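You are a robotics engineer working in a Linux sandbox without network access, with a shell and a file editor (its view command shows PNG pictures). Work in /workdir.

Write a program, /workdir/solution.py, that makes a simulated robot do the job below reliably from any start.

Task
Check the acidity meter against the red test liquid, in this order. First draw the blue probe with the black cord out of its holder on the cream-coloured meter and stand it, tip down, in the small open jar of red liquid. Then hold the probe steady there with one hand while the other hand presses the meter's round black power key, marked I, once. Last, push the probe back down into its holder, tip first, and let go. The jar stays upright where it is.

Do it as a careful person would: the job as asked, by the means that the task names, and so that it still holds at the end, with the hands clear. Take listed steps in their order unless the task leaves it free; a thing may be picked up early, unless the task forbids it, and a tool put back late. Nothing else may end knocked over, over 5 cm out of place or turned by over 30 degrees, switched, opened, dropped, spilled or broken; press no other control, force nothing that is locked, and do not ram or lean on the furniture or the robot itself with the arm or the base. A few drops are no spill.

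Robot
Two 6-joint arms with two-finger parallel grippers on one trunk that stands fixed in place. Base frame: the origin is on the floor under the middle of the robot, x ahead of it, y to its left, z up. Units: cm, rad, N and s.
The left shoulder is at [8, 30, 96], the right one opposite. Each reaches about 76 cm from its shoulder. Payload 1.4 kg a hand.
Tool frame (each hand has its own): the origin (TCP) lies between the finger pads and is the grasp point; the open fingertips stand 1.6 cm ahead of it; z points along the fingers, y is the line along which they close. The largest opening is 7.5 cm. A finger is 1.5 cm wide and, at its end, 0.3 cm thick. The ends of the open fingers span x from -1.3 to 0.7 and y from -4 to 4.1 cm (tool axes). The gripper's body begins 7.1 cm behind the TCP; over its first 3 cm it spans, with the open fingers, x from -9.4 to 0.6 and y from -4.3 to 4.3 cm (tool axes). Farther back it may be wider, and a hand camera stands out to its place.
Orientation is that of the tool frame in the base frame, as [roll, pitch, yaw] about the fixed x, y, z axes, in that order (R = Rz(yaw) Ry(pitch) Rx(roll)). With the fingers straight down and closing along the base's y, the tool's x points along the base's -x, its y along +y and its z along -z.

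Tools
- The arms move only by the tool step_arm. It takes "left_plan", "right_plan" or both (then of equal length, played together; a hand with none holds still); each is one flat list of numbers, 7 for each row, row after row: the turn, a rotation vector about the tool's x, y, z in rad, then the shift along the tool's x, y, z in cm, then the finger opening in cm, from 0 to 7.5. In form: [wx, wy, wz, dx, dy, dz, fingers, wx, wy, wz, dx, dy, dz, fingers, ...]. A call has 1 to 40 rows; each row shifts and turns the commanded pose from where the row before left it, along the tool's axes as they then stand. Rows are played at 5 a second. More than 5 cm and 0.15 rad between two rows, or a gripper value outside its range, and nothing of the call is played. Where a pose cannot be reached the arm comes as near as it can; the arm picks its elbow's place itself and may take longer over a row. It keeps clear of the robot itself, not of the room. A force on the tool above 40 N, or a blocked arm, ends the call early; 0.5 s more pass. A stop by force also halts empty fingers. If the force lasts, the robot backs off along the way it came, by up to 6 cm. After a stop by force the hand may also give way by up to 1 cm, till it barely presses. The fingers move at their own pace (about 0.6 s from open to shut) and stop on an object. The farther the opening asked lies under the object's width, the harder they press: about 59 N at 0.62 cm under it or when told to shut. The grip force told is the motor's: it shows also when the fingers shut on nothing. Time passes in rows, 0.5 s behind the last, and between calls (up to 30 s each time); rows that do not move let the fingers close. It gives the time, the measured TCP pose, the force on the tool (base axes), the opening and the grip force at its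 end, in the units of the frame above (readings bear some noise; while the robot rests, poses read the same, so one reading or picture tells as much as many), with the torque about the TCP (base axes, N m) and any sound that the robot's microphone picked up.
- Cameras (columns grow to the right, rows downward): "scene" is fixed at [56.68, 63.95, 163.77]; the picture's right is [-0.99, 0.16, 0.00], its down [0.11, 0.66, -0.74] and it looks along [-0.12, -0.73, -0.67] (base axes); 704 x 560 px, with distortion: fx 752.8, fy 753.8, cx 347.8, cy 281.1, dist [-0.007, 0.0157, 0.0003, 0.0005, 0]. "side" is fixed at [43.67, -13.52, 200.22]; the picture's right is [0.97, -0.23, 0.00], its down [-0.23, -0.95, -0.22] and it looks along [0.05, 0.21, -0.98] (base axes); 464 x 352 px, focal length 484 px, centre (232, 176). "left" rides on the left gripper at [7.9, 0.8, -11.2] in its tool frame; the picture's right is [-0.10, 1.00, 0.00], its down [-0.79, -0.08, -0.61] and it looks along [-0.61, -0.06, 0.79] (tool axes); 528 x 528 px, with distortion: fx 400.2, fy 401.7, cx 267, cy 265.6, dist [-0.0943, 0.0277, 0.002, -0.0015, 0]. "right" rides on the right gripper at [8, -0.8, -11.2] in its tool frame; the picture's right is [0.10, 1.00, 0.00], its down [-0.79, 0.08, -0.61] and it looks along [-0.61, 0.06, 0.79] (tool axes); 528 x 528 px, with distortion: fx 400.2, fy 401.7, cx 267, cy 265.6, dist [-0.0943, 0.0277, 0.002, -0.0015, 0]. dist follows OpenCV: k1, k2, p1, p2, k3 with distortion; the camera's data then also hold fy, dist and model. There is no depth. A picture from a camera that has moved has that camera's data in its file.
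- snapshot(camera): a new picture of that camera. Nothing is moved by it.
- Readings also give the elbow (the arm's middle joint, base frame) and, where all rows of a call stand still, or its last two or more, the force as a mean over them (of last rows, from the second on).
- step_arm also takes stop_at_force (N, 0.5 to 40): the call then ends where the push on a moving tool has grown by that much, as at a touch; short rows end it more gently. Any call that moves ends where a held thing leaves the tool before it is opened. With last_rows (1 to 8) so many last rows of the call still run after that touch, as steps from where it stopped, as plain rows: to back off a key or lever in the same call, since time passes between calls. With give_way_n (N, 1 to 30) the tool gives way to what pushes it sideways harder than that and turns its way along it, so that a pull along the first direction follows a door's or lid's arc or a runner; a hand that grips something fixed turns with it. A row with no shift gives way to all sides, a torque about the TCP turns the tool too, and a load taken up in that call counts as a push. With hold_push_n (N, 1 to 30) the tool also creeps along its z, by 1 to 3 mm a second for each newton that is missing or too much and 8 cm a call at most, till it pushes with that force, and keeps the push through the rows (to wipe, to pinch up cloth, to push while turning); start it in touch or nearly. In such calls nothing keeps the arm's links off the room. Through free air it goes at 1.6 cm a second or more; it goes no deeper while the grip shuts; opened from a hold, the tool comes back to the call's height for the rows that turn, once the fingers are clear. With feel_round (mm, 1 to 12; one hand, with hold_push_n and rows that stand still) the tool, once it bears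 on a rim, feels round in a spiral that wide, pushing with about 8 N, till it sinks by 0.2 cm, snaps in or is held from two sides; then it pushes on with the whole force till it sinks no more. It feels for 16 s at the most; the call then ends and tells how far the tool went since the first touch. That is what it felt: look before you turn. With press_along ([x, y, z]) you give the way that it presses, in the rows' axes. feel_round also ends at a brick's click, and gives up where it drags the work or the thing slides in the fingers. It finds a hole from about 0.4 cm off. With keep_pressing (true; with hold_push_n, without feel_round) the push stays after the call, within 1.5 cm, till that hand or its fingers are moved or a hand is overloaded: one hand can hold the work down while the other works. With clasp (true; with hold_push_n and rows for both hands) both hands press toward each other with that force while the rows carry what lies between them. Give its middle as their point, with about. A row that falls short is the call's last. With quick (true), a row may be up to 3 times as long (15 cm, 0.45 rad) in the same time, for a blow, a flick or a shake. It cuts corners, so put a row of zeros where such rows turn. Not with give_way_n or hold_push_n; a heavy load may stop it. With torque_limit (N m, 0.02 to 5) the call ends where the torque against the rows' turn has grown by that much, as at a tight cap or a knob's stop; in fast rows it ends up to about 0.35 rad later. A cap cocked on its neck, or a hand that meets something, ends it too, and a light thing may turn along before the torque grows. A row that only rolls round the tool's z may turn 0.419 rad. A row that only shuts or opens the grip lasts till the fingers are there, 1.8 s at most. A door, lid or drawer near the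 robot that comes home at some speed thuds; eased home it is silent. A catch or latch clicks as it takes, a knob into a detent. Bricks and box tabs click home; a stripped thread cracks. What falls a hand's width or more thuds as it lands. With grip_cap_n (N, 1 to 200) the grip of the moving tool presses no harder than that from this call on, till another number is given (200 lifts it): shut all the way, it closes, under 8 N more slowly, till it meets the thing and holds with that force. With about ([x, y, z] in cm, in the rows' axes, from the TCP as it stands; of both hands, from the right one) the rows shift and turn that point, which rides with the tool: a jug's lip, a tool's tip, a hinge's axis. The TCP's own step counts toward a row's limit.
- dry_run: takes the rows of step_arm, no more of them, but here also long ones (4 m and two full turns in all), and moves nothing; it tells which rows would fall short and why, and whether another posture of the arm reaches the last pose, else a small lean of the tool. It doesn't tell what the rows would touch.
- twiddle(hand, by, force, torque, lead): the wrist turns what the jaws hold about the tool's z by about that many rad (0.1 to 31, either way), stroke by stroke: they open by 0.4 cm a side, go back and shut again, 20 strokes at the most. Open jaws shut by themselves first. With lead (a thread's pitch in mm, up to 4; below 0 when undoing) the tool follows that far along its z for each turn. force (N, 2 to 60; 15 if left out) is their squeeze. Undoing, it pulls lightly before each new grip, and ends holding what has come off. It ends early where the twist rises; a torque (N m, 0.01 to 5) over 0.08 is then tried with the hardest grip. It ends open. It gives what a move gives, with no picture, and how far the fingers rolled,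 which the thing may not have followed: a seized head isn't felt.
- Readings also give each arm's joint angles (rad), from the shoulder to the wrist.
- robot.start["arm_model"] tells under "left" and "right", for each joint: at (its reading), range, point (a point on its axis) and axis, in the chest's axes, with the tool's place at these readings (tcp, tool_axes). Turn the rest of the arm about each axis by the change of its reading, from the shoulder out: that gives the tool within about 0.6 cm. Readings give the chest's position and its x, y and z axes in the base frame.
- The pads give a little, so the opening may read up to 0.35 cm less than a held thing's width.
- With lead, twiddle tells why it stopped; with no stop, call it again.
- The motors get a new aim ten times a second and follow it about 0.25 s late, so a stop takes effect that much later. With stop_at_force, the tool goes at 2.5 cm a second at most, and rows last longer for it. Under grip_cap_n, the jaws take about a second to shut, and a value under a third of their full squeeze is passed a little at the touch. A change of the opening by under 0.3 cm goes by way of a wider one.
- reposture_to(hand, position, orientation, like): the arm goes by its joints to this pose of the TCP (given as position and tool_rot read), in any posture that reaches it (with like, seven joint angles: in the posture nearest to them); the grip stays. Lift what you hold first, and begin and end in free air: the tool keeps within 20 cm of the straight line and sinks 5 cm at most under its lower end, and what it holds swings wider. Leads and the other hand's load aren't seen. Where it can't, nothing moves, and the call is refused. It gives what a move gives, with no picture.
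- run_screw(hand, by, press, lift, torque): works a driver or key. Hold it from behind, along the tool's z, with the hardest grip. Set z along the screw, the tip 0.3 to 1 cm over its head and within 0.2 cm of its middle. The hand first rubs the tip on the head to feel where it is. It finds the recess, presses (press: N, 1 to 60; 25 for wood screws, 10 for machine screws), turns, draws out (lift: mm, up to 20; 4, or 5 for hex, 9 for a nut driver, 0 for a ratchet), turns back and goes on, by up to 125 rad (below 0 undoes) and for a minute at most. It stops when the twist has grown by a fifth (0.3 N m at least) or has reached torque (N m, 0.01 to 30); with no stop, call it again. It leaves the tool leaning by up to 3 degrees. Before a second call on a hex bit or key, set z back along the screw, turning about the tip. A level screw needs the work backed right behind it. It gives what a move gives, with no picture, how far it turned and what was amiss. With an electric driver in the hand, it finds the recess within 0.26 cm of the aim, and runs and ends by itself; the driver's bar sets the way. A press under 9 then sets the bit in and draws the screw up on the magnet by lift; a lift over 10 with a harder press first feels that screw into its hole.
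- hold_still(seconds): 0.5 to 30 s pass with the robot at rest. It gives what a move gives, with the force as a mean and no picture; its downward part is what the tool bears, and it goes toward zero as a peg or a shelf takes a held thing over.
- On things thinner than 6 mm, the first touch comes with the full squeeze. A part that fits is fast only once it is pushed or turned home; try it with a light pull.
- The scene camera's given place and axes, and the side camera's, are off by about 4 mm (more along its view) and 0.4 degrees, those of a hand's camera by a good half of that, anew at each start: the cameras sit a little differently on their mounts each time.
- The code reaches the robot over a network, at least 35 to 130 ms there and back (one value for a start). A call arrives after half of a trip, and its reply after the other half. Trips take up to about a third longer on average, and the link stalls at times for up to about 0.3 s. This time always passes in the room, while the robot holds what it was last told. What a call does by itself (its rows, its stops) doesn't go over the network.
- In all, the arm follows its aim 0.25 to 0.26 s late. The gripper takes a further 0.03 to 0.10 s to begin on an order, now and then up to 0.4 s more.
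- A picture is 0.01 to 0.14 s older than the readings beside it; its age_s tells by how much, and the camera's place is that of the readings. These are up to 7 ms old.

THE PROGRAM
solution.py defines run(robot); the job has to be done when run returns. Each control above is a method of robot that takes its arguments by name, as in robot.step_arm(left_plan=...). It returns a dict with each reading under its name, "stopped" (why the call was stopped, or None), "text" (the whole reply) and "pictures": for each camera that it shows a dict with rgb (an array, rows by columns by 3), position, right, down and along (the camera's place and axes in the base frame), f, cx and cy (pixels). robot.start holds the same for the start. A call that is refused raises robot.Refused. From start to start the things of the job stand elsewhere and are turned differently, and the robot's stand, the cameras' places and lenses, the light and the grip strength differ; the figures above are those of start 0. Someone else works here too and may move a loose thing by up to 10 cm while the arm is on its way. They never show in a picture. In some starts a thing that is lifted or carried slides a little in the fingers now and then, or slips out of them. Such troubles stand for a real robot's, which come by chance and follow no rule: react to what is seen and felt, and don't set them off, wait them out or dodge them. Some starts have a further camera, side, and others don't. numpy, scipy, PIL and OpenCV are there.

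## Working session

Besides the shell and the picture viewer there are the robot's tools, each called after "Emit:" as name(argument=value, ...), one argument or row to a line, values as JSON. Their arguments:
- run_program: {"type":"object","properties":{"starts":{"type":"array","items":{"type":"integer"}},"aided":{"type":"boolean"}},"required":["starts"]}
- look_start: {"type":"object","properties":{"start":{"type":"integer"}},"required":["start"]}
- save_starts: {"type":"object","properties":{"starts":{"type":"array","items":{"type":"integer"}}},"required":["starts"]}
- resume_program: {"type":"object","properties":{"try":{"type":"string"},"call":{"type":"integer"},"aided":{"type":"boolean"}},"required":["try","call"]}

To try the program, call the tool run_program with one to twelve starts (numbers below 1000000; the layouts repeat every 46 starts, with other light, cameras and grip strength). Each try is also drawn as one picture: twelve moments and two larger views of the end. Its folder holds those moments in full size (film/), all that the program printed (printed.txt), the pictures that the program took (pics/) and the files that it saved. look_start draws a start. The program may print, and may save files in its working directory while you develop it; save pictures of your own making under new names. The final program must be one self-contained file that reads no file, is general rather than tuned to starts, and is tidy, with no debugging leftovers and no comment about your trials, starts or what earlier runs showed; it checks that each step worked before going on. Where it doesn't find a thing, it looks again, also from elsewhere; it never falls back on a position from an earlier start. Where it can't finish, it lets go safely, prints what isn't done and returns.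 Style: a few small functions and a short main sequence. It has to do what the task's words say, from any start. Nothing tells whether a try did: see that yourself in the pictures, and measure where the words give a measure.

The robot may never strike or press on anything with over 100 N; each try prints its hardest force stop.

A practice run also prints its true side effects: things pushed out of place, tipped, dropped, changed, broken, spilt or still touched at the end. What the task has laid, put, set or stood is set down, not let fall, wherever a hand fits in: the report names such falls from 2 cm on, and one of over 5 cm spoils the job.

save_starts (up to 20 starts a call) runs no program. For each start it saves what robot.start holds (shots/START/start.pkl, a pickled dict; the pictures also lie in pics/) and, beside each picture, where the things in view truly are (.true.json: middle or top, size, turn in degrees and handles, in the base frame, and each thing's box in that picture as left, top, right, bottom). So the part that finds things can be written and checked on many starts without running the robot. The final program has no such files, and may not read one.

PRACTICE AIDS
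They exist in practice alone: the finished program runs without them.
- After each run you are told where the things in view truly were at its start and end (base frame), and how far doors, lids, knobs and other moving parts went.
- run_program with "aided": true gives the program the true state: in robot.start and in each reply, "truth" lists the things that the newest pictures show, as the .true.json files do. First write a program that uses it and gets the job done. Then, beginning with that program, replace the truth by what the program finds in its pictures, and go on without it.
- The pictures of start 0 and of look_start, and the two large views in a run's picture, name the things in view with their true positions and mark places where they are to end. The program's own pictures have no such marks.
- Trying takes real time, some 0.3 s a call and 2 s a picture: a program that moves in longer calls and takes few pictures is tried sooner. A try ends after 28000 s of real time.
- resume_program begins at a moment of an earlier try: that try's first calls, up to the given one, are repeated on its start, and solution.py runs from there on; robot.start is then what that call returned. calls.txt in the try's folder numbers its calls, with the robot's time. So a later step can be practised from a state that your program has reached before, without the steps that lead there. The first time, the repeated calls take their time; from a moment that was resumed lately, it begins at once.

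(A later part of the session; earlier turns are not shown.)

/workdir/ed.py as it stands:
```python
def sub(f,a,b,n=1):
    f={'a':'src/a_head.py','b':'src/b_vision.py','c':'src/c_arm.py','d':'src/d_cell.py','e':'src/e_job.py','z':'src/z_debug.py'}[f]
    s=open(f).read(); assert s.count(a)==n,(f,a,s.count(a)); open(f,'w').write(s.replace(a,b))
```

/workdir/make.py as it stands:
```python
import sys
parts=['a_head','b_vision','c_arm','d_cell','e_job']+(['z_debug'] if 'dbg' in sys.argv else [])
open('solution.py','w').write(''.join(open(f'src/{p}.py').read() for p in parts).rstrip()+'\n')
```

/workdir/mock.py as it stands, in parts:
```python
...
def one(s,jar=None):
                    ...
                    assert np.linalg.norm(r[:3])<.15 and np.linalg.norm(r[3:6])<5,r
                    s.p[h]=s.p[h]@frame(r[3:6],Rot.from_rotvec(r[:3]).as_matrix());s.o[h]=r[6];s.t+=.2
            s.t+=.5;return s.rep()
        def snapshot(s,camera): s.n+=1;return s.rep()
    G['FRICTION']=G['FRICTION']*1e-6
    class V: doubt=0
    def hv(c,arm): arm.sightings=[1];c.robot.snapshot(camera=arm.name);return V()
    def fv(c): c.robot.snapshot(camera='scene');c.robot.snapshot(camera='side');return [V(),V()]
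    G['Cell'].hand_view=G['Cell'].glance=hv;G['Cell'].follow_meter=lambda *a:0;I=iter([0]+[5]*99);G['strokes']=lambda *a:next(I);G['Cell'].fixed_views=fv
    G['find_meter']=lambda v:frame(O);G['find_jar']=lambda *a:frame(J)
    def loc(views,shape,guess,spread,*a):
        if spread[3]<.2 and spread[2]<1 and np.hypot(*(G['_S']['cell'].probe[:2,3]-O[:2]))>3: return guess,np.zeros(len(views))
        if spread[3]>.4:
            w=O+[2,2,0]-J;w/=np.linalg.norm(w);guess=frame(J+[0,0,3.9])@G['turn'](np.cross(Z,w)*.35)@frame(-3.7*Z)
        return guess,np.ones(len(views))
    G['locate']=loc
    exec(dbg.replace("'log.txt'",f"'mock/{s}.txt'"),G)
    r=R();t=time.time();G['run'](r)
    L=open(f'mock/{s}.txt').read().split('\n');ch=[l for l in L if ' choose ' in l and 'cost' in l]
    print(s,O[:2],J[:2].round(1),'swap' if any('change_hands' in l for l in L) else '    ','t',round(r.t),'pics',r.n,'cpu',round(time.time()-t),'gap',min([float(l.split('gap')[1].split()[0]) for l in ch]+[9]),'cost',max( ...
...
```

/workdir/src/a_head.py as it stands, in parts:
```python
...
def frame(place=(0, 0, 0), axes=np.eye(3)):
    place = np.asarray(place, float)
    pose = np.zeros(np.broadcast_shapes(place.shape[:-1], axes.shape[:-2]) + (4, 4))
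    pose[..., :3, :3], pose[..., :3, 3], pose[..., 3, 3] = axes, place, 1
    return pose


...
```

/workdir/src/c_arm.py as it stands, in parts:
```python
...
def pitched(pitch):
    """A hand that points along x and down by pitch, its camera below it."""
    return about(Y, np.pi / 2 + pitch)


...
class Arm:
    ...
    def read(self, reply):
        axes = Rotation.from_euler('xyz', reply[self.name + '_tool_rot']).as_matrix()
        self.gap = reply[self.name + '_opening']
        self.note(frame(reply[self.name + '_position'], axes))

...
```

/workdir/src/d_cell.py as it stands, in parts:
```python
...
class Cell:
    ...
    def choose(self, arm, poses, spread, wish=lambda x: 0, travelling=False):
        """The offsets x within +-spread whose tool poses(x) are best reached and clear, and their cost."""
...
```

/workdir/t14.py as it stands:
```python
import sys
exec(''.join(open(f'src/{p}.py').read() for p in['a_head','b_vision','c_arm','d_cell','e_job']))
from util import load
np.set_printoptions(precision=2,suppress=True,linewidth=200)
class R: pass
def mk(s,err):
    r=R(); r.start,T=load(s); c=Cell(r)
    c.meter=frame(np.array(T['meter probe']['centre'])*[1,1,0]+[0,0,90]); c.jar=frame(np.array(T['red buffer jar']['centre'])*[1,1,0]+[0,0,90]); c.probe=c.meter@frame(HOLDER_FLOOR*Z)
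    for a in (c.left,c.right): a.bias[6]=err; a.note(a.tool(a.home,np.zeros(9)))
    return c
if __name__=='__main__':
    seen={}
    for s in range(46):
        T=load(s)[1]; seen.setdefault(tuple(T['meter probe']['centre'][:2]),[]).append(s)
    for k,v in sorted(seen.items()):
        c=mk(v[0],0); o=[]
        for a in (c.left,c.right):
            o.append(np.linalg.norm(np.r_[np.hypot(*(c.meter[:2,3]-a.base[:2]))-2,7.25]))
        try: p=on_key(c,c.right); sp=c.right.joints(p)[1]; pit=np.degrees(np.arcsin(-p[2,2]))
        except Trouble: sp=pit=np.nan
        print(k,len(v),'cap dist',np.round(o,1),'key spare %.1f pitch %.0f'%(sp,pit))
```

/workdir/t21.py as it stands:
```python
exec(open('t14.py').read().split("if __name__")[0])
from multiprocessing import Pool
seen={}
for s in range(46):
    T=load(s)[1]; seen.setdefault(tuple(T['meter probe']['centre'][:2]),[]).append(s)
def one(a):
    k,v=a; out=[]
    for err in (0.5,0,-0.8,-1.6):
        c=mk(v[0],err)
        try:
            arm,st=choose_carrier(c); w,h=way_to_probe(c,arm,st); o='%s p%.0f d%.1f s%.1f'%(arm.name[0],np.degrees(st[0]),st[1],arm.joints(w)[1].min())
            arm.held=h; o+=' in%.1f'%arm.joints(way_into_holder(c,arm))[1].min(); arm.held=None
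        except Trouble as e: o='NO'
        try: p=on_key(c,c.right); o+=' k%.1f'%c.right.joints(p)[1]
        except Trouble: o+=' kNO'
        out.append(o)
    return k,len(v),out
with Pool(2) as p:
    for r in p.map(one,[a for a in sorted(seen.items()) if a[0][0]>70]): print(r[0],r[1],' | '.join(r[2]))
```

```bash
cd /workdir && export OMP_NUM_THREADS=1 OPENBLAS_NUM_THREADS=1 && python - <<'EOF'
from ed import sub
sub('e','pitched(0.46 + abs(x[:, 1]))','pitched(0.46 + x[:, 1])')
sub('e','''    return frame(-0.7 * Z) @ cell.choose(arm, poses, [0.6, 0.3, 0.4], lambda x: 150 * x[:, 2] ** 2)[0][0]
''','''
    def wish(x):  # the key's middle, and a hand steep enough to keep its camera off the bench
        return 150 * x[:, 2] ** 2 + 1e4 * np.minimum(x[:, 1], 0) ** 2
    return frame(-0.7 * Z) @ cell.choose(arm, poses, [0.6, 0.3, 0.4], wish)[0][0]
''')
EOF
sed -i "s/o+=' k%.1f'%c.right.joints(p)\[1\]/o+=' k%.1f %.1f'%(c.right.joints(p)[1],np.degrees(np.arcsin(-p[2,2])))/" t21.py; python t21.py
sed -i "s/G\['Cell'\].hand_view=G\['Cell'\].glance=hv;G\['Cell'\].follow_meter=lambda \*a:0;/G['Cell'].glance=hv;G['Cell'].correct=lambda *a:True;G['Cell'].follow_meter=lambda *a:True;/" mock.py
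python - <<'EOF'
s=open('/workdir/mock.py').read()
s=s.replace("    exec(dbg","    G['register']=lambda *a:0\n    exec(dbg").replace("""f"'mock/{s}.txt'"),G)""","""f"'mock/{s}.txt'").replace("open('fits.pkl', 'wb')","open('/dev/null','wb')"),G)""").replace("class V: doubt=0","class V: doubt=0;pose=np.eye(4)")
open('/workdir/mock.py','w').write(s)
EOF
timeout 500 python mock.py 0 3 41; python make.py dbg
```

```text
(73.5, -7.4) 11 r p6 d0.3 s4.3 in1.5 k5.7 29.1 | r p6 d0.3 s4.0 in1.5 k5.2 29.2 | r p4 d0.3 s3.7 in1.5 k4.3 29.7 | r p3 d0.4 s3.2 in1.5 k3.6 29.4
(73.5, -2.4) 3 l p-3 d0.2 s2.3 in1.0 k4.1 29.4 | l p-3 d0.2 s1.8 in1.0 k3.7 29.2 | l p-3 d0.2 s1.2 in1.0 k3.0 29.2 | l p-5 d0.5 s1.0 in0.8 k2.2 29.4
(73.5, 2.6) 1 l p3 d0.3 s3.2 in1.4 k2.2 29.4 | l p4 d0.3 s2.7 in1.5 k1.8 29.5 | l p1 d0.4 s2.5 in1.5 k1.7 27.9 | l p0 d0.3 s1.9 in1.4 k1.5 26.5
(78.5, -2.4) 4 r p-9 d0.7 s0.9 in0.7 k1.0 25.9 | r p-9 d0.9 s0.7 in0.6 k0.6 25.5 | r p-10 d1.1 s0.3 in0.7 k0.2 24.9 | r p-12 d1.3 s-0.2 in0.1 k0.2 23.0
no side
cleared 175 0 [68.5 -2.4] [52.9 13.9]      t 229 pics 93 cpu 11 gap 0.7 cost 24.6 []
no side
cleared 236 3 [78.5 -2.4] [44.4  5.5] swap t 336 pics 125 cpu 11 gap 0.3 cost 91.3 []
no side
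cleared 232 41 [ 68.5 -22.4] [ 50.  -10.7] swap t 314 pics 125 cpu 8 gap 0.7 cost 23.9 [' choose the left arm has no room there ']
```

```bash
cd /workdir && ls runs | tail -3 && grep -n "NOSIDE =" solution.py && grep -B8 -A3 TROUBLE mock/41.txt | cut -c1-170
```

```text
029_start167
029_start168
029_start170
1036:NOSIDE = 1
1043:        if round(100 * r.start['left_position'][0]) % NOSIDE == 0: s.start['pictures'] = {k: v for k, v in r.start['pictures'].items() if k != 'side'}; print('no side')
 19    30    watch right
 19    30        choose r [ 0.2   0.02  4.42 -0.05  0.08] cost 0.7 gap 4.9 spare 5.5
 20    33        follow r [-14.7  -10.6   14.77] [ 7. 51. -2.] lag [ 0.  0. -0.  0.  0.  0.] gap 7.5 err [ 0. -0. -0.]
 23    33    jar [-18.5  11.7] None 
 24    38      follow r [-44.5 -17.6  25. ] [-17.  57.   0.] lag [ 0.  0. -0.  0.  0.  0.] gap 7.5 err [-0.  0. -0.]
 24    38  measure
 24    38    fetch
 24    38      choose_carrier
 24    38        TROUBLE choose the left arm has no room there 
 24    38          choose r [0. 0. 0. 0. 0.] cost 0.0 gap 4.8 spare 6.1
 24    38      watch left
 24    38          choose l [-0.33 -0.36  6.54  0.13  0.  ] cost 2.9 gap 4.8 spare 1.9
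```

Emit:
run_program(
  starts=[103,143,145,165,114,187,211,217,218,219],
  aided=true,
)

```text
start 103: the program ran to its end; ended at 369 s after 191 calls; force stops 0; side effects: none; picture: runs/030_start103/film.png
truly, at the start (base frame, cm): meter probe middle [73.5, -7.4, 98.5], turned -90.0 degrees; red buffer jar middle [60.1, -2.9, 93.7], turned -131.0 degrees; meter power key middle [69.5, -12.5, 93.4], slid to -0.0 (shut 0.0, open 0.2); probe holder top [73.5, -7.4, 90.9], turned -90.0 degrees; yellow buffer jar middle [52.0, 35.0, 93.7], turned -90.0 degrees; red screw cap middle [47.0, 14.0, 90.7], turned -90.0 degrees; yellow screw cap middle [52.0, 35.0, 97.1], turned -90.0 degrees; sample jar middle [50.0, 45.0, 93.7], turned -90.0 degrees; white screw cap middle [50.0, 45.0, 97.1], turned -90.0 degrees; supply power switch middle [64.8, -28.8, 93.5], turned to -12.0 degrees (shut -12.0, open 12.0); thumb nut middle [64.5, 25.0, 93.3], turned -90.0 degrees; current knob middle [64.1, -38.0, 93.6], turned to 0.0 degrees (shut 0.0, open 270.0); output key middle [65.0, -32.4, 93.6], slid to -0.0 (shut 0.0, open 0.2); thumb nut middle [64.5, 17.0, 93.3], turned -90.0 degrees; counter zero key middle [65.0, -39.2, 98.3], slid to -0.0 (shut 0.0, open 0.2); bench scale tare button middle [66.1, 42.6, 91.9], slid to -0.0 (shut 0.0, open 0.2)
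truly, at the end (base frame, cm): meter probe middle [73.2, -7.4, 98.5], turned -91.0 degrees; red buffer jar middle [60.2, -2.9, 93.7], turned -131.0 degrees; meter power key middle [69.5, -12.6, 93.4], slid to -0.0 (shut 0.0, open 0.2); probe holder top [73.4, -7.4, 90.9], turned -90.0 degrees; white screw cap middle [50.0, 45.0, 97.1], turned -90.0 degrees; tube clamp lever middle [42.4, -63.5, 101.0], turned to -0.0 degrees (shut 0.0, open 70.0); yellow screw cap middle [52.0, 35.0, 97.1], turned -90.0 degrees; sample jar middle [50.0, 45.0, 93.7], turned -90.0 degrees; pump direction switch middle [46.3, -64.5, 103.9], turned to 0.0 degrees (shut -25.0, open 25.0); yellow buffer jar middle [52.0, 35.0, 93.7], turned -90.0 degrees; pump inlet tube middle [41.5, -62.2, 93.3]; tube connector middle [39.7, -62.9, 90.7], turned -52.0 degrees; green test lead middle [58.6, -51.7, 109.5]; pump track shoe middle [43.4, -69.5, 99.5], slid to -0.0 (shut 0.0, open 0.6); green crocodile clip middle [48.8, -70.4, 118.7], turned -90.0 degrees; pump rotor middle [43.7, -69.4, 96.2], turned to 0.0 degrees (shut 0.0, open 360.0)
truly, parts that move: meter power key slides from 0 (shut) to 2 (open) mm: -0 at the start, -0 to 0.7 on the way, -0 at the end; supply power switch turns from -12 (shut) to 12 (open) degrees: -12 at the start, -12 to -12 on the way, -12 at the end; current knob turns from 0 (shut) to 270 (open) degrees: 0 at the start, 0 to 0 on the way, 0 at the end; output key slides from 0 (shut) to 2 (open) mm: -0 at the start, -0 to -0 on the way, -0 at the end; counter zero key slides from 0 (shut) to 2 (open) mm: -0 at the start, -0 to -0 on the way, -0 at the end; bench scale tare button slides from 0 (shut) to 2 (open) mm: -0 at the start, -0 to -0 on the way,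 -0 at the end; calibration key slides from 0 (shut) to 2 (open) mm: -0 at the start, -0 to -0 on the way, -0 at the end; dial turns from 0 (shut) to 355 (open) degrees: 0 at the start, 0 to 0 on the way, 0 at the end
no side
cleared 191

start 143: the program ran to its end; ended at 401 s after 171 calls; force stops 0; side effects: probe was dropped, not set down; probe was not pressed home; picture: runs/030_start143/film.png
truly, at the start (base frame, cm): meter probe middle [78.5, -2.4, 98.5], turned -90.0 degrees; red buffer jar middle [45.4, -2.0, 93.7], turned 90.0 degrees; meter power key middle [74.5, -7.5, 93.4], slid to -0.0 (shut 0.0, open 0.2); probe holder top [78.5, -2.4, 90.9], turned -90.0 degrees; red screw cap middle [52.0, 19.0, 90.7], turned -90.0 degrees; yellow buffer jar middle [57.0, 40.0, 93.7], turned -90.0 degrees; yellow screw cap middle [57.0, 40.0, 97.1], turned -90.0 degrees; pump inlet tube middle [46.5, -57.2, 93.3]; sample jar middle [55.0, 50.0, 93.7], turned -90.0 degrees; white screw cap middle [55.0, 50.0, 97.1], turned -90.0 degrees; tube clamp lever middle [47.4, -58.5, 101.0], turned to -0.0 degrees (shut 0.0, open 70.0); current knob middle [69.1, -33.0, 93.6], turned to 0.0 degrees (shut 0.0, open 270.0); thumb nut middle [69.5, 30.0, 93.3], turned -90.0 degrees; thumb nut middle [69.5, 22.0, 93.3], turned -90.0 degrees; supply power switch middle [69.8, -23.8, 93.5], turned to -12.0 degrees (shut -12.0, open 12.0); green test lead middle [63.6, -46.7, 109.5]
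truly, at the end (base frame, cm): meter probe middle [71.5, 7.3, 91.4], turned -137.0 degrees; red buffer jar middle [45.4, -2.0, 93.7], turned 90.0 degrees; meter power key middle [74.5, -7.5, 93.4], slid to -0.0 (shut 0.0, open 0.2); probe holder top [78.5, -2.4, 90.9], turned -90.0 degrees; tube clamp lever middle [47.4, -58.5, 101.0], turned to -0.0 degrees (shut 0.0, open 70.0); pump direction switch middle [51.3, -59.5, 103.9], turned to 0.0 degrees (shut -25.0, open 25.0); pump inlet tube middle [46.5, -57.2, 93.3]; tube connector middle [44.7, -57.9, 90.7], turned -52.0 degrees; white screw cap middle [55.0, 50.0, 97.1], turned -90.0 degrees; yellow screw cap middle [57.0, 40.0, 97.1], turned -90.0 degrees; pump track shoe middle [48.4, -64.5, 99.5], slid to -0.0 (shut 0.0, open 0.6); green crocodile clip middle [53.8, -65.4, 118.7], turned -90.0 degrees; sample jar middle [55.0, 50.0, 93.7], turned -90.0 degrees; pump rotor middle [48.7, -64.4, 96.2], turned to 0.0 degrees (shut 0.0, open 360.0); yellow buffer jar middle [57.0, 40.0, 93.7], turned -90.0 degrees; flow cell middle [50.1, -69.7, 114.3], turned -90.0 degrees
truly, parts that move: meter power key slides from 0 (shut) to 2 (open) mm: -0 at the start, -0 to -0 on the way, -0 at the end; tube clamp lever turns from 0 (shut) to 70 (open) degrees: -0 at the start, -0 to -0 on the way, -0 at the end; current knob turns from 0 (shut) to 270 (open) degrees: 0 at the start, 0 to 0 on the way, 0 at the end; supply power switch turns from -12 (shut) to 12 (open) degrees: -12 at the start, -12 to -12 on the way, -12 at the end; calibration key slides from 0 (shut) to 2 (open) mm: -0 at the start, -0 to -0 on the way, -0 at the end; dial turns from 0 (shut) to 355 (open) degrees: 0 at the start, 0 to 0 on the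 way, 0 at the end; output key slides from 0 (shut) to 2 (open) mm: -0 at the start, -0 to -0 on the way, -0 at the end; counter zero key slides from 0 (shut) to 2 (open) mm: -0 at the start, -0 to -0 on the way, -0 at the end
no side
Not done: the reading in the red liquid (the probe is not to be seen).
Not done: putting the probe back (the probe is not to be seen).

start 145: the program ran to its end; ended at 456 s after 233 calls; force stops 0; side effects: none; picture: runs/030_start145/film.png
truly, at the start (base frame, cm): meter probe middle [78.5, -2.4, 98.5], turned -90.0 degrees; red buffer jar middle [49.3, 6.2, 93.7], turned 41.0 degrees; meter power key middle [74.5, -7.5, 93.4], slid to -0.0 (shut 0.0, open 0.2); probe holder top [78.5, -2.4, 90.9], turned -90.0 degrees; red screw cap middle [52.0, 19.0, 90.7], turned -90.0 degrees; yellow buffer jar middle [57.0, 40.0, 93.7], turned -90.0 degrees; yellow screw cap middle [57.0, 40.0, 97.1], turned -90.0 degrees; sample jar middle [55.0, 50.0, 93.7], turned -90.0 degrees; white screw cap middle [55.0, 50.0, 97.1], turned -90.0 degrees; tube clamp lever middle [47.4, -58.5, 101.0], turned to -0.0 degrees (shut 0.0, open 70.0); current knob middle [69.1, -33.0, 93.6], turned to 0.0 degrees (shut 0.0, open 270.0); thumb nut middle [69.5, 30.0, 93.3], turned -90.0 degrees; output key middle [70.0, -27.4, 93.6], slid to -0.0 (shut 0.0, open 0.2); supply power switch middle [69.8, -23.8, 93.5], turned to -12.0 degrees (shut -12.0, open 12.0); thumb nut middle [69.5, 22.0, 93.3], turned -90.0 degrees; counter zero key middle [70.0, -34.2, 98.3], slid to -0.0 (shut 0.0, open 0.2)
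truly, at the end (base frame, cm): meter probe middle [78.3, -2.4, 98.5], turned -64.0 degrees; red buffer jar middle [49.4, 6.3, 93.7], turned 42.0 degrees; meter power key middle [74.6, -7.4, 93.4], slid to -0.0 (shut 0.0, open 0.2); probe holder top [78.5, -2.3, 90.9], turned -90.0 degrees; tube clamp lever middle [47.4, -58.5, 101.0], turned to -0.0 degrees (shut 0.0, open 70.0); pump inlet tube middle [46.5, -57.2, 93.3]; tube connector middle [44.7, -57.9, 90.7], turned -52.0 degrees; white screw cap middle [55.0, 50.0, 97.1], turned -90.0 degrees; pump track shoe middle [48.4, -64.5, 99.5], slid to -0.0 (shut 0.0, open 0.6); yellow screw cap middle [57.0, 40.0, 97.1], turned -90.0 degrees; pump rotor middle [48.7, -64.4, 96.2], turned to 0.0 degrees (shut 0.0, open 360.0); sample jar middle [55.0, 50.0, 93.7], turned -90.0 degrees; green crocodile clip middle [53.8, -65.4, 118.7], turned -90.0 degrees; yellow buffer jar middle [57.0, 40.0, 93.7], turned -90.0 degrees; flow cell middle [50.1, -69.7, 114.3], turned -90.0 degrees; green test lead middle [63.6, -46.7, 109.5]
truly, parts that move: meter power key slides from 0 (shut) to 2 (open) mm: -0 at the start, -0 to 0.7 on the way, -0 at the end; tube clamp lever turns from 0 (shut) to 70 (open) degrees: -0 at the start, -0 to -0 on the way, -0 at the end; current knob turns from 0 (shut) to 270 (open) degrees: 0 at the start, 0 to 0 on the way, 0 at the end; output key slides from 0 (shut) to 2 (open) mm: -0 at the start, -0 to -0 on the way, -0 at the end; supply power switch turns from -12 (shut) to 12 (open) degrees: -12 at the start, -12 to -12 on the way, -12 at the end; counter zero key slides from 0 (shut) to 2 (open) mm: -0 at the start, -0 to -0 on the way, -0 at the end; pump speed knob turns from 0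 (shut) to 270 (open) degrees: 135 at the start, 135 to 135 on the way, 135 at the end; calibration key slides from 0 (shut) to 2 (open) mm: -0 at the start, -0 to -0 on the way, -0 at the end
no side
cleared 233

start 165: the program ran to its end; ended at 535 s after 272 calls; force stops 0; side effects: none; picture: runs/030_start165/film.png
truly, at the start (base frame, cm): meter probe middle [78.5, -2.4, 98.5], turned -90.0 degrees; red buffer jar middle [44.6, 12.9, 93.7], turned -92.0 degrees; meter power key middle [74.5, -7.5, 93.4], slid to -0.0 (shut 0.0, open 0.2); probe holder top [78.5, -2.4, 90.9], turned -90.0 degrees; red screw cap middle [52.0, 19.0, 90.7], turned -90.0 degrees; yellow buffer jar middle [57.0, 40.0, 93.7], turned -90.0 degrees; yellow screw cap middle [57.0, 40.0, 97.1], turned -90.0 degrees; pump inlet tube middle [46.5, -57.2, 93.3]; sample jar middle [55.0, 50.0, 93.7], turned -90.0 degrees; white screw cap middle [55.0, 50.0, 97.1], turned -90.0 degrees; tube clamp lever middle [47.4, -58.5, 101.0], turned to -0.0 degrees (shut 0.0, open 70.0); current knob middle [69.1, -33.0, 93.6], turned to 0.0 degrees (shut 0.0, open 270.0); pump direction switch middle [51.3, -59.5, 103.9], turned to 0.0 degrees (shut -25.0, open 25.0); thumb nut middle [69.5, 30.0, 93.3], turned -90.0 degrees; output key middle [70.0, -27.4, 93.6], slid to -0.0 (shut 0.0, open 0.2); supply power switch middle [69.8, -23.8, 93.5], turned to -12.0 degrees (shut -12.0, open 12.0)
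truly, at the end (base frame, cm): meter probe middle [78.6, -2.3, 98.5], turned -108.0 degrees; red buffer jar middle [44.6, 12.9, 93.7], turned -92.0 degrees; meter power key middle [74.6, -7.4, 93.4], slid to -0.0 (shut 0.0, open 0.2); probe holder top [78.6, -2.3, 90.9], turned -90.0 degrees; tube clamp lever middle [47.4, -58.5, 101.0], turned to -0.0 degrees (shut 0.0, open 70.0); pump direction switch middle [51.3, -59.5, 103.9], turned to 0.0 degrees (shut -25.0, open 25.0); pump inlet tube middle [46.5, -57.2, 93.3]; tube connector middle [44.7, -57.9, 90.7], turned -52.0 degrees; white screw cap middle [55.0, 50.0, 97.1], turned -90.0 degrees; pump track shoe middle [48.4, -64.5, 99.5], slid to -0.0 (shut 0.0, open 0.6); yellow screw cap middle [57.0, 40.0, 97.1], turned -90.0 degrees; sample jar middle [55.0, 50.0, 93.7], turned -90.0 degrees; pump rotor middle [48.7, -64.4, 96.2], turned to 0.0 degrees (shut 0.0, open 360.0); flow cell middle [50.1, -69.7, 114.3], turned -90.0 degrees; yellow buffer jar middle [57.0, 40.0, 93.7], turned -90.0 degrees; green test lead middle [63.6, -46.7, 109.5]
truly, parts that move: meter power key slides from 0 (shut) to 2 (open) mm: -0 at the start, -0 to 0.7 on the way, -0 at the end; tube clamp lever turns from 0 (shut) to 70 (open) degrees: -0 at the start, -0 to -0 on the way, -0 at the end; current knob turns from 0 (shut) to 270 (open) degrees: 0 at the start, 0 to 0 on the way, 0 at the end; pump direction switch turns from -25 (shut) to 25 (open) degrees: 0 at the start, 0 to 0 on the way, 0 at the end; output key slides from 0 (shut) to 2 (open) mm: -0 at the start, -0 to -0 on the way, -0 at the end; supply power switch turns from -12 (shut) to 12 (open) degrees: -12 at the start, -12 to -12 on the way, -12 at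 the end; pump track shoe slides from 0 (shut) to 6 (open) mm: -0 at the start, -0 to -0 on the way, -0 at the end; counter zero key slides from 0 (shut) to 2 (open) mm: -0 at the start, -0 to -0 on the way, -0 at the end
no side
cleared 272

start 114: the program ran to its end; ended at 284 s after 138 calls; force stops 0; side effects: none; picture: runs/030_start114/film.png
truly, at the start (base frame, cm): meter probe middle [73.5, -2.4, 98.5], turned -90.0 degrees; red buffer jar middle [44.3, 5.5, 93.7], turned 125.0 degrees; meter power key middle [69.5, -7.5, 93.4], slid to -0.0 (shut 0.0, open 0.2); probe holder top [73.5, -2.4, 90.9], turned -90.0 degrees; red screw cap middle [47.0, 19.0, 90.7], turned -90.0 degrees; yellow buffer jar middle [52.0, 40.0, 93.7], turned -90.0 degrees; yellow screw cap middle [52.0, 40.0, 97.1], turned -90.0 degrees; sample jar middle [50.0, 50.0, 93.7], turned -90.0 degrees; white screw cap middle [50.0, 50.0, 97.1], turned -90.0 degrees; tube clamp lever middle [42.4, -58.5, 101.0], turned to -0.0 degrees (shut 0.0, open 70.0); current knob middle [64.1, -33.0, 93.6], turned to 0.0 degrees (shut 0.0, open 270.0); thumb nut middle [64.5, 30.0, 93.3], turned -90.0 degrees; thumb nut middle [64.5, 22.0, 93.3], turned -90.0 degrees; supply power switch middle [64.8, -23.8, 93.5], turned to -12.0 degrees (shut -12.0, open 12.0); stained titanium electrode middle [66.6, 26.0, 92.2], turned -90.0 degrees; spare cell block middle [68.5, 26.0, 91.9], turned -90.0 degrees
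truly, at the end (base frame, cm): meter probe middle [73.5, -2.6, 98.5], turned -88.0 degrees; red buffer jar middle [44.3, 5.5, 93.7], turned 125.0 degrees; meter power key middle [69.5, -7.6, 93.4], slid to -0.0 (shut 0.0, open 0.2); probe holder top [73.4, -2.4, 90.9], turned -90.0 degrees; tube clamp lever middle [42.4, -58.5, 101.0], turned to -0.0 degrees (shut 0.0, open 70.0); pump inlet tube middle [41.5, -57.2, 93.3]; white screw cap middle [50.0, 50.0, 97.1], turned -90.0 degrees; yellow screw cap middle [52.0, 40.0, 97.1], turned -90.0 degrees; tube connector middle [39.7, -57.9, 90.7], turned -52.0 degrees; pump track shoe middle [43.4, -64.5, 99.5], slid to -0.0 (shut 0.0, open 0.6); sample jar middle [50.0, 50.0, 93.7], turned -90.0 degrees; yellow buffer jar middle [52.0, 40.0, 93.7], turned -90.0 degrees; green test lead middle [58.6, -46.7, 109.5]; green crocodile clip middle [48.8, -65.4, 118.7], turned -90.0 degrees; pump rotor middle [43.7, -64.4, 96.2], turned to 0.0 degrees (shut 0.0, open 360.0); flow cell middle [45.1, -69.7, 114.3], turned -90.0 degrees
truly, parts that move: meter power key slides from 0 (shut) to 2 (open) mm: -0 at the start, -0 to 0.6 on the way, -0 at the end; tube clamp lever turns from 0 (shut) to 70 (open) degrees: -0 at the start, -0 to -0 on the way, -0 at the end; current knob turns from 0 (shut) to 270 (open) degrees: 0 at the start, 0 to 0 on the way, 0 at the end; supply power switch turns from -12 (shut) to 12 (open) degrees: -12 at the start, -12 to -12 on the way, -12 at the end; calibration key slides from 0 (shut) to 2 (open) mm: -0 at the start, -0 to -0 on the way, -0 at the end; dial turns from 0 (shut) to 355 (open) degrees: 0 at the start, 0 to 0 on the way, 0 at the end; output key slides from 0 (shut)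 to 2 (open) mm: -0 at the start, -0 to -0 on the way, -0 at the end; pump track shoe slides from 0 (shut) to 6 (open) mm: -0 at the start, -0 to -0 on the way, -0 at the end
no side
cleared 138

start 187: the program ran to its end; ended at 443 s after 202 calls; force stops 0; side effects: none; picture: runs/030_start187/film.png
truly, at the start (base frame, cm): meter probe middle [78.5, -2.4, 98.5], turned -90.0 degrees; red buffer jar middle [44.4, 5.5, 93.7], turned -151.0 degrees; meter power key middle [74.5, -7.5, 93.4], slid to -0.0 (shut 0.0, open 0.2); probe holder top [78.5, -2.4, 90.9], turned -90.0 degrees; red screw cap middle [52.0, 19.0, 90.7], turned -90.0 degrees; yellow buffer jar middle [57.0, 40.0, 93.7], turned -90.0 degrees; yellow screw cap middle [57.0, 40.0, 97.1], turned -90.0 degrees; sample jar middle [55.0, 50.0, 93.7], turned -90.0 degrees; white screw cap middle [55.0, 50.0, 97.1], turned -90.0 degrees; current knob middle [69.1, -33.0, 93.6], turned to 0.0 degrees (shut 0.0, open 270.0); thumb nut middle [69.5, 30.0, 93.3], turned -90.0 degrees; output key middle [70.0, -27.4, 93.6], slid to -0.0 (shut 0.0, open 0.2); thumb nut middle [69.5, 22.0, 93.3], turned -90.0 degrees; supply power switch middle [69.8, -23.8, 93.5], turned to -12.0 degrees (shut -12.0, open 12.0); counter zero key middle [70.0, -34.2, 98.3], slid to -0.0 (shut 0.0, open 0.2); green test lead middle [63.6, -46.7, 109.5]
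truly, at the end (base frame, cm): meter probe middle [79.0, -2.1, 98.5], turned -114.0 degrees; red buffer jar middle [44.4, 5.5, 93.7], turned -151.0 degrees; meter power key middle [74.6, -7.2, 93.4], slid to -0.0 (shut 0.0, open 0.2); probe holder top [78.7, -2.2, 90.9], turned -91.0 degrees; tube clamp lever middle [47.4, -58.5, 101.0], turned to -0.0 degrees (shut 0.0, open 70.0); pump direction switch middle [51.3, -59.5, 103.9], turned to 0.0 degrees (shut -25.0, open 25.0); pump inlet tube middle [46.5, -57.2, 93.3]; tube connector middle [44.7, -57.9, 90.7], turned -52.0 degrees; white screw cap middle [55.0, 50.0, 97.1], turned -90.0 degrees; yellow screw cap middle [57.0, 40.0, 97.1], turned -90.0 degrees; pump track shoe middle [48.4, -64.5, 99.5], slid to -0.0 (shut 0.0, open 0.6); sample jar middle [55.0, 50.0, 93.7], turned -90.0 degrees; yellow buffer jar middle [57.0, 40.0, 93.7], turned -90.0 degrees; pump rotor middle [48.7, -64.4, 96.2], turned to 0.0 degrees (shut 0.0, open 360.0); flow cell middle [50.1, -69.7, 114.3], turned -90.0 degrees; green test lead middle [63.6, -46.7, 109.5]
truly, parts that move: meter power key slides from 0 (shut) to 2 (open) mm: -0 at the start, -0 to 0.7 on the way, -0 at the end; current knob turns from 0 (shut) to 270 (open) degrees: 0 at the start, 0 to 0 on the way, 0 at the end; output key slides from 0 (shut) to 2 (open) mm: -0 at the start, -0 to -0 on the way, -0 at the end; supply power switch turns from -12 (shut) to 12 (open) degrees: -12 at the start, -12 to -12 on the way, -12 at the end; counter zero key slides from 0 (shut) to 2 (open) mm: -0 at the start, -0 to -0 on the way, -0 at the end; calibration key slides from 0 (shut) to 2 (open) mm: -0 at the start, -0 to -0 on the way, -0 at the end; dial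 turns from 0 (shut) to 355 (open) degrees: 0 at the start, 0 to 0 on the way, 0 at the end; tube clamp lever turns from 0 (shut) to 70 (open) degrees: -0 at the start, -0 to -0 on the way, -0 at the end
no side
cleared 36 cleared 202

start 211: the program ran to its end; ended at 589 s after 251 calls; force stops 0; side effects: none; picture: runs/030_start211/film.png
truly, at the start (base frame, cm): meter probe middle [78.5, -2.4, 98.5], turned -90.0 degrees; red buffer jar middle [44.6, 12.9, 93.7], turned -92.0 degrees; meter power key middle [74.5, -7.5, 93.4], slid to -0.0 (shut 0.0, open 0.2); probe holder top [78.5, -2.4, 90.9], turned -90.0 degrees; red screw cap middle [52.0, 19.0, 90.7], turned -90.0 degrees; yellow buffer jar middle [57.0, 40.0, 93.7], turned -90.0 degrees; yellow screw cap middle [57.0, 40.0, 97.1], turned -90.0 degrees; sample jar middle [55.0, 50.0, 93.7], turned -90.0 degrees; white screw cap middle [55.0, 50.0, 97.1], turned -90.0 degrees; current knob middle [69.1, -33.0, 93.6], turned to 0.0 degrees (shut 0.0, open 270.0); thumb nut middle [69.5, 30.0, 93.3], turned -90.0 degrees; output key middle [70.0, -27.4, 93.6], slid to -0.0 (shut 0.0, open 0.2); supply power switch middle [69.8, -23.8, 93.5], turned to -12.0 degrees (shut -12.0, open 12.0); thumb nut middle [69.5, 22.0, 93.3], turned -90.0 degrees; counter zero key middle [70.0, -34.2, 98.3], slid to -0.0 (shut 0.0, open 0.2); green test lead middle [63.6, -46.7, 109.5]
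truly, at the end (base frame, cm): meter probe middle [43.4, 12.0, 97.6], turned -161.0 degrees; red buffer jar middle [44.5, 12.7, 93.7], turned -93.0 degrees; meter power key middle [74.5, -7.5, 93.4], slid to -0.0 (shut 0.0, open 0.2); probe holder top [78.5, -2.4, 90.9], turned -90.0 degrees; tube clamp lever middle [47.4, -58.5, 101.0], turned to -0.0 degrees (shut 0.0, open 70.0); pump direction switch middle [51.3, -59.5, 103.9], turned to 0.0 degrees (shut -25.0, open 25.0); pump inlet tube middle [46.5, -57.2, 93.3]; tube connector middle [44.7, -57.9, 90.7], turned -52.0 degrees; white screw cap middle [55.0, 50.0, 97.1], turned -90.0 degrees; pump track shoe middle [48.4, -64.5, 99.5], slid to -0.0 (shut 0.0, open 0.6); yellow screw cap middle [57.0, 40.0, 97.1], turned -90.0 degrees; pump rotor middle [48.7, -64.4, 96.2], turned to 0.0 degrees (shut 0.0, open 360.0); sample jar middle [55.0, 50.0, 93.7], turned -90.0 degrees; flow cell middle [50.1, -69.7, 114.3], turned -90.0 degrees; yellow buffer jar middle [57.0, 40.0, 93.7], turned -90.0 degrees; green test lead middle [63.6, -46.7, 109.5]
truly, parts that move: meter power key slides from 0 (shut) to 2 (open) mm: -0 at the start, -0 to -0 on the way, -0 at the end; current knob turns from 0 (shut) to 270 (open) degrees: 0 at the start, 0 to 0 on the way, 0 at the end; output key slides from 0 (shut) to 2 (open) mm: -0 at the start, -0 to -0 on the way, -0 at the end; supply power switch turns from -12 (shut) to 12 (open) degrees: -12 at the start, -12 to -12 on the way, -12 at the end; counter zero key slides from 0 (shut) to 2 (open) mm: -0 at the start, -0 to -0 on the way, -0 at the end; pump speed knob turns from 0 (shut) to 270 (open) degrees: 135 at the start, 135 to 135 on the way, 135 at the end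; calibration key slides from 0 (shut) to 2 (open) mm: -0 at the start, -0 to -0 on the way, -0 at the end; dial turns from 0 (shut) to 355 (open) degrees: 0 at the start, 0 to 0 on the way, 0 at the end
no side
cleared 102 cleared 120 cleared 182 Not done: the reading in the red liquid (the left arm has no room there).
cleared 200 cleared 245 cleared 251 Not done: putting the probe back (the right arm has no room there).

start 217: the program ran to its end; ended at 266 s after 134 calls; force stops 0; side effects: none; picture: runs/030_start217/film.png
truly, at the start (base frame, cm): meter probe middle [68.5, 2.6, 98.5], turned -90.0 degrees; red buffer jar middle [55.8, 15.3, 93.7], turned -105.0 degrees; meter power key middle [64.5, -2.5, 93.4], slid to -0.0 (shut 0.0, open 0.2); probe holder top [68.5, 2.6, 90.9], turned -90.0 degrees; tube clamp lever middle [37.4, -53.5, 101.0], turned to -0.0 degrees (shut 0.0, open 70.0); pump inlet tube middle [36.5, -52.2, 93.3]; red screw cap middle [42.0, 24.0, 90.7], turned -90.0 degrees; tube connector middle [34.7, -52.9, 90.7], turned -52.0 degrees; pump direction switch middle [41.3, -54.5, 103.9], turned to 0.0 degrees (shut -25.0, open 25.0); pump track shoe middle [38.4, -59.5, 99.5], slid to -0.0 (shut 0.0, open 0.6); pump rotor middle [38.7, -59.4, 96.2], turned to 0.0 degrees (shut 0.0, open 360.0); yellow screw cap middle [47.0, 45.0, 97.1], turned -90.0 degrees; feed tube middle [32.4, -67.0, 94.7]; yellow buffer jar middle [47.0, 45.0, 93.7], turned -90.0 degrees; pump speed knob middle [43.8, -61.6, 104.1], turned to 135.0 degrees (shut 0.0, open 270.0); peristaltic pump middle [46.4, -57.0, 98.2], turned -73.0 degrees
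truly, at the end (base frame, cm): meter probe middle [68.3, 2.7, 98.5], turned -91.0 degrees; red buffer jar middle [55.8, 15.3, 93.7], turned -105.0 degrees; meter power key middle [64.5, -2.5, 93.4], slid to -0.0 (shut 0.0, open 0.2); probe holder top [68.5, 2.6, 90.9], turned -90.0 degrees; tube clamp lever middle [37.4, -53.5, 101.0], turned to -0.0 degrees (shut 0.0, open 70.0); pump direction switch middle [41.3, -54.5, 103.9], turned to 0.0 degrees (shut -25.0, open 25.0); pump inlet tube middle [36.5, -52.2, 93.3]; green crocodile clip middle [43.8, -60.4, 118.7], turned -90.0 degrees; pump track shoe middle [38.4, -59.5, 99.5], slid to -0.0 (shut 0.0, open 0.6); yellow screw cap middle [47.0, 45.0, 97.1], turned -90.0 degrees; tube connector middle [34.7, -52.9, 90.7], turned -52.0 degrees; green test lead middle [53.6, -41.7, 109.5]; flow cell middle [40.1, -64.7, 114.3], turned -90.0 degrees; pump rotor middle [38.7, -59.4, 96.2], turned to 0.0 degrees (shut 0.0, open 360.0); white screw cap middle [45.0, 55.0, 97.1], turned -90.0 degrees; pump speed knob middle [43.8, -61.6, 104.1], turned to 135.0 degrees (shut 0.0, open 270.0)
truly, parts that move: meter power key slides from 0 (shut) to 2 (open) mm: -0 at the start, -0 to 0.7 on the way, -0 at the end; tube clamp lever turns from 0 (shut) to 70 (open) degrees: -0 at the start, -0 to -0 on the way, -0 at the end; pump direction switch turns from -25 (shut) to 25 (open) degrees: 0 at the start, 0 to 0 on the way, 0 at the end; pump track shoe slides from 0 (shut) to 6 (open) mm: -0 at the start, -0 to -0 on the way, -0 at the end; pump rotor turns from 0 (shut) to 360 (open) degrees: 0 at the start, 0 to 0 on the way, 0 at the end; pump speed knob turns from 0 (shut) to 270 (open) degrees: 135 at the start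, 135 to 135 on the way, 135 at the end; calibration key slides from 0 (shut) to 2 (open) mm: -0 at the start, -0 to -0 on the way, -0 at the end; dial turns from 0 (shut) to 355 (open) degrees: 0 at the start, 0 to 0 on the way, 0 at the end
no side
cleared 134

start 218: the program ran to its end; ended at 259 s after 131 calls; force stops 0; side effects: none; picture: runs/030_start218/film.png
truly, at the start (base frame, cm): meter probe middle [68.5, -2.4, 98.5], turned -90.0 degrees; red buffer jar middle [54.3, -5.7, 93.7], turned -175.0 degrees; meter power key middle [64.5, -7.5, 93.4], slid to -0.0 (shut 0.0, open 0.2); probe holder top [68.5, -2.4, 90.9], turned -90.0 degrees; tube clamp lever middle [37.4, -58.5, 101.0], turned to -0.0 degrees (shut 0.0, open 70.0); white screw cap middle [45.0, 50.0, 97.1], turned -90.0 degrees; pump track shoe middle [38.4, -64.5, 99.5], slid to -0.0 (shut 0.0, open 0.6); sample jar middle [45.0, 50.0, 93.7], turned -90.0 degrees; pump rotor middle [38.7, -64.4, 96.2], turned to 0.0 degrees (shut 0.0, open 360.0); yellow screw cap middle [47.0, 40.0, 97.1], turned -90.0 degrees; yellow buffer jar middle [47.0, 40.0, 93.7], turned -90.0 degrees; feed tube middle [32.4, -72.0, 94.7]; pump speed knob middle [43.8, -66.6, 104.1], turned to 135.0 degrees (shut 0.0, open 270.0); peristaltic pump middle [46.4, -62.0, 98.2], turned -73.0 degrees; flow cell middle [40.1, -69.7, 114.3], turned -90.0 degrees; green test lead middle [53.6, -46.7, 109.5]
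truly, at the end (base frame, cm): meter probe middle [68.4, -2.3, 98.5], turned -92.0 degrees; red buffer jar middle [54.3, -5.7, 93.7], turned -175.0 degrees; meter power key middle [64.5, -7.5, 93.4], slid to -0.0 (shut 0.0, open 0.2); probe holder top [68.5, -2.3, 90.9], turned -90.0 degrees; tube clamp lever middle [37.4, -58.5, 101.0], turned to -0.0 degrees (shut 0.0, open 70.0); pump direction switch middle [41.3, -59.5, 103.9], turned to 0.0 degrees (shut -25.0, open 25.0); white screw cap middle [45.0, 50.0, 97.1], turned -90.0 degrees; yellow screw cap middle [47.0, 40.0, 97.1], turned -90.0 degrees; pump inlet tube middle [36.5, -57.2, 93.3]; green crocodile clip middle [43.8, -65.4, 118.7], turned -90.0 degrees; green test lead middle [53.6, -46.7, 109.5]; sample jar middle [45.0, 50.0, 93.7], turned -90.0 degrees; yellow buffer jar middle [47.0, 40.0, 93.7], turned -90.0 degrees; pump track shoe middle [38.4, -64.5, 99.5], slid to -0.0 (shut 0.0, open 0.6); tube connector middle [34.7, -57.9, 90.7], turned -52.0 degrees; flow cell middle [40.1, -69.7, 114.3], turned -90.0 degrees
truly, parts that move: meter power key slides from 0 (shut) to 2 (open) mm: -0 at the start, -0 to 0.7 on the way, -0 at the end; tube clamp lever turns from 0 (shut) to 70 (open) degrees: -0 at the start, -0 to -0 on the way, -0 at the end; pump track shoe slides from 0 (shut) to 6 (open) mm: -0 at the start, -0 to -0 on the way, -0 at the end; pump rotor turns from 0 (shut) to 360 (open) degrees: 0 at the start, 0 to 0 on the way, 0 at the end; pump speed knob turns from 0 (shut) to 270 (open) degrees: 135 at the start, 135 to 135 on the way, 135 at the end; calibration key slides from 0 (shut) to 2 (open) mm: -0 at the start, -0 to -0 on the way, -0 at the end; dial turns from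 0 (shut) to 355 (open) degrees: 0 at the start, 0 to 0 on the way, 0 at the end; supply power switch turns from -12 (shut) to 12 (open) degrees: -12 at the start, -12 to -12 on the way, -12 at the end
no side
cleared 131

start 219: the program ran to its end; ended at 561 s after 284 calls; force stops 0; side effects: none; picture: runs/030_start219/film.png
truly, at the start (base frame, cm): meter probe middle [73.5, -7.4, 98.5], turned -90.0 degrees; red buffer jar middle [58.6, -7.8, 93.7], turned -105.0 degrees; meter power key middle [69.5, -12.5, 93.4], slid to -0.0 (shut 0.0, open 0.2); probe holder top [73.5, -7.4, 90.9], turned -90.0 degrees; yellow buffer jar middle [52.0, 35.0, 93.7], turned -90.0 degrees; red screw cap middle [47.0, 14.0, 90.7], turned -90.0 degrees; yellow screw cap middle [52.0, 35.0, 97.1], turned -90.0 degrees; sample jar middle [50.0, 45.0, 93.7], turned -90.0 degrees; white screw cap middle [50.0, 45.0, 97.1], turned -90.0 degrees; supply power switch middle [64.8, -28.8, 93.5], turned to -12.0 degrees (shut -12.0, open 12.0); thumb nut middle [64.5, 25.0, 93.3], turned -90.0 degrees; current knob middle [64.1, -38.0, 93.6], turned to 0.0 degrees (shut 0.0, open 270.0); thumb nut middle [64.5, 17.0, 93.3], turned -90.0 degrees; tube clamp lever middle [42.4, -63.5, 101.0], turned to -0.0 degrees (shut 0.0, open 70.0); bench scale tare button middle [66.1, 42.6, 91.9], slid to -0.0 (shut 0.0, open 0.2); tube fitting middle [68.5, 26.0, 91.2], turned -90.0 degrees
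truly, at the end (base frame, cm): meter probe middle [73.6, -7.3, 98.5], turned -97.0 degrees; red buffer jar middle [58.7, -7.8, 93.7], turned -105.0 degrees; meter power key middle [69.5, -12.5, 93.4], slid to -0.0 (shut 0.0, open 0.2); probe holder top [73.5, -7.4, 90.9], turned -90.0 degrees; white screw cap middle [50.0, 45.0, 97.1], turned -90.0 degrees; tube clamp lever middle [42.4, -63.5, 101.0], turned to -0.0 degrees (shut 0.0, open 70.0); yellow screw cap middle [52.0, 35.0, 97.1], turned -90.0 degrees; sample jar middle [50.0, 45.0, 93.7], turned -90.0 degrees; pump direction switch middle [46.3, -64.5, 103.9], turned to 0.0 degrees (shut -25.0, open 25.0); pump inlet tube middle [41.5, -62.2, 93.3]; yellow buffer jar middle [52.0, 35.0, 93.7], turned -90.0 degrees; tube connector middle [39.7, -62.9, 90.7], turned -52.0 degrees; green test lead middle [58.6, -51.7, 109.5]; pump track shoe middle [43.4, -69.5, 99.5], slid to -0.0 (shut 0.0, open 0.6); green crocodile clip middle [48.8, -70.4, 118.7], turned -90.0 degrees; pump rotor middle [43.7, -69.4, 96.2], turned to 0.0 degrees (shut 0.0, open 360.0)
truly, parts that move: meter power key slides from 0 (shut) to 2 (open) mm: -0 at the start, -0 to 0.7 on the way, -0 at the end; supply power switch turns from -12 (shut) to 12 (open) degrees: -12 at the start, -12 to -12 on the way, -12 at the end; current knob turns from 0 (shut) to 270 (open) degrees: 0 at the start, 0 to 0 on the way, 0 at the end; tube clamp lever turns from 0 (shut) to 70 (open) degrees: -0 at the start, -0 to -0 on the way, -0 at the end; bench scale tare button slides from 0 (shut) to 2 (open) mm: -0 at the start, -0 to -0 on the way, -0 at the end; calibration key slides from 0 (shut) to 2 (open) mm: -0 at the start, -0 to -0 on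 the way, -0 at the end; pump speed knob turns from 0 (shut) to 270 (open) degrees: 135 at the start, 135 to 135 on the way, 135 at the end; dial turns from 0 (shut) to 355 (open) degrees: 0 at the start, 0 to 0 on the way, 0 at the end
no side
cleared 102 cleared 284
```

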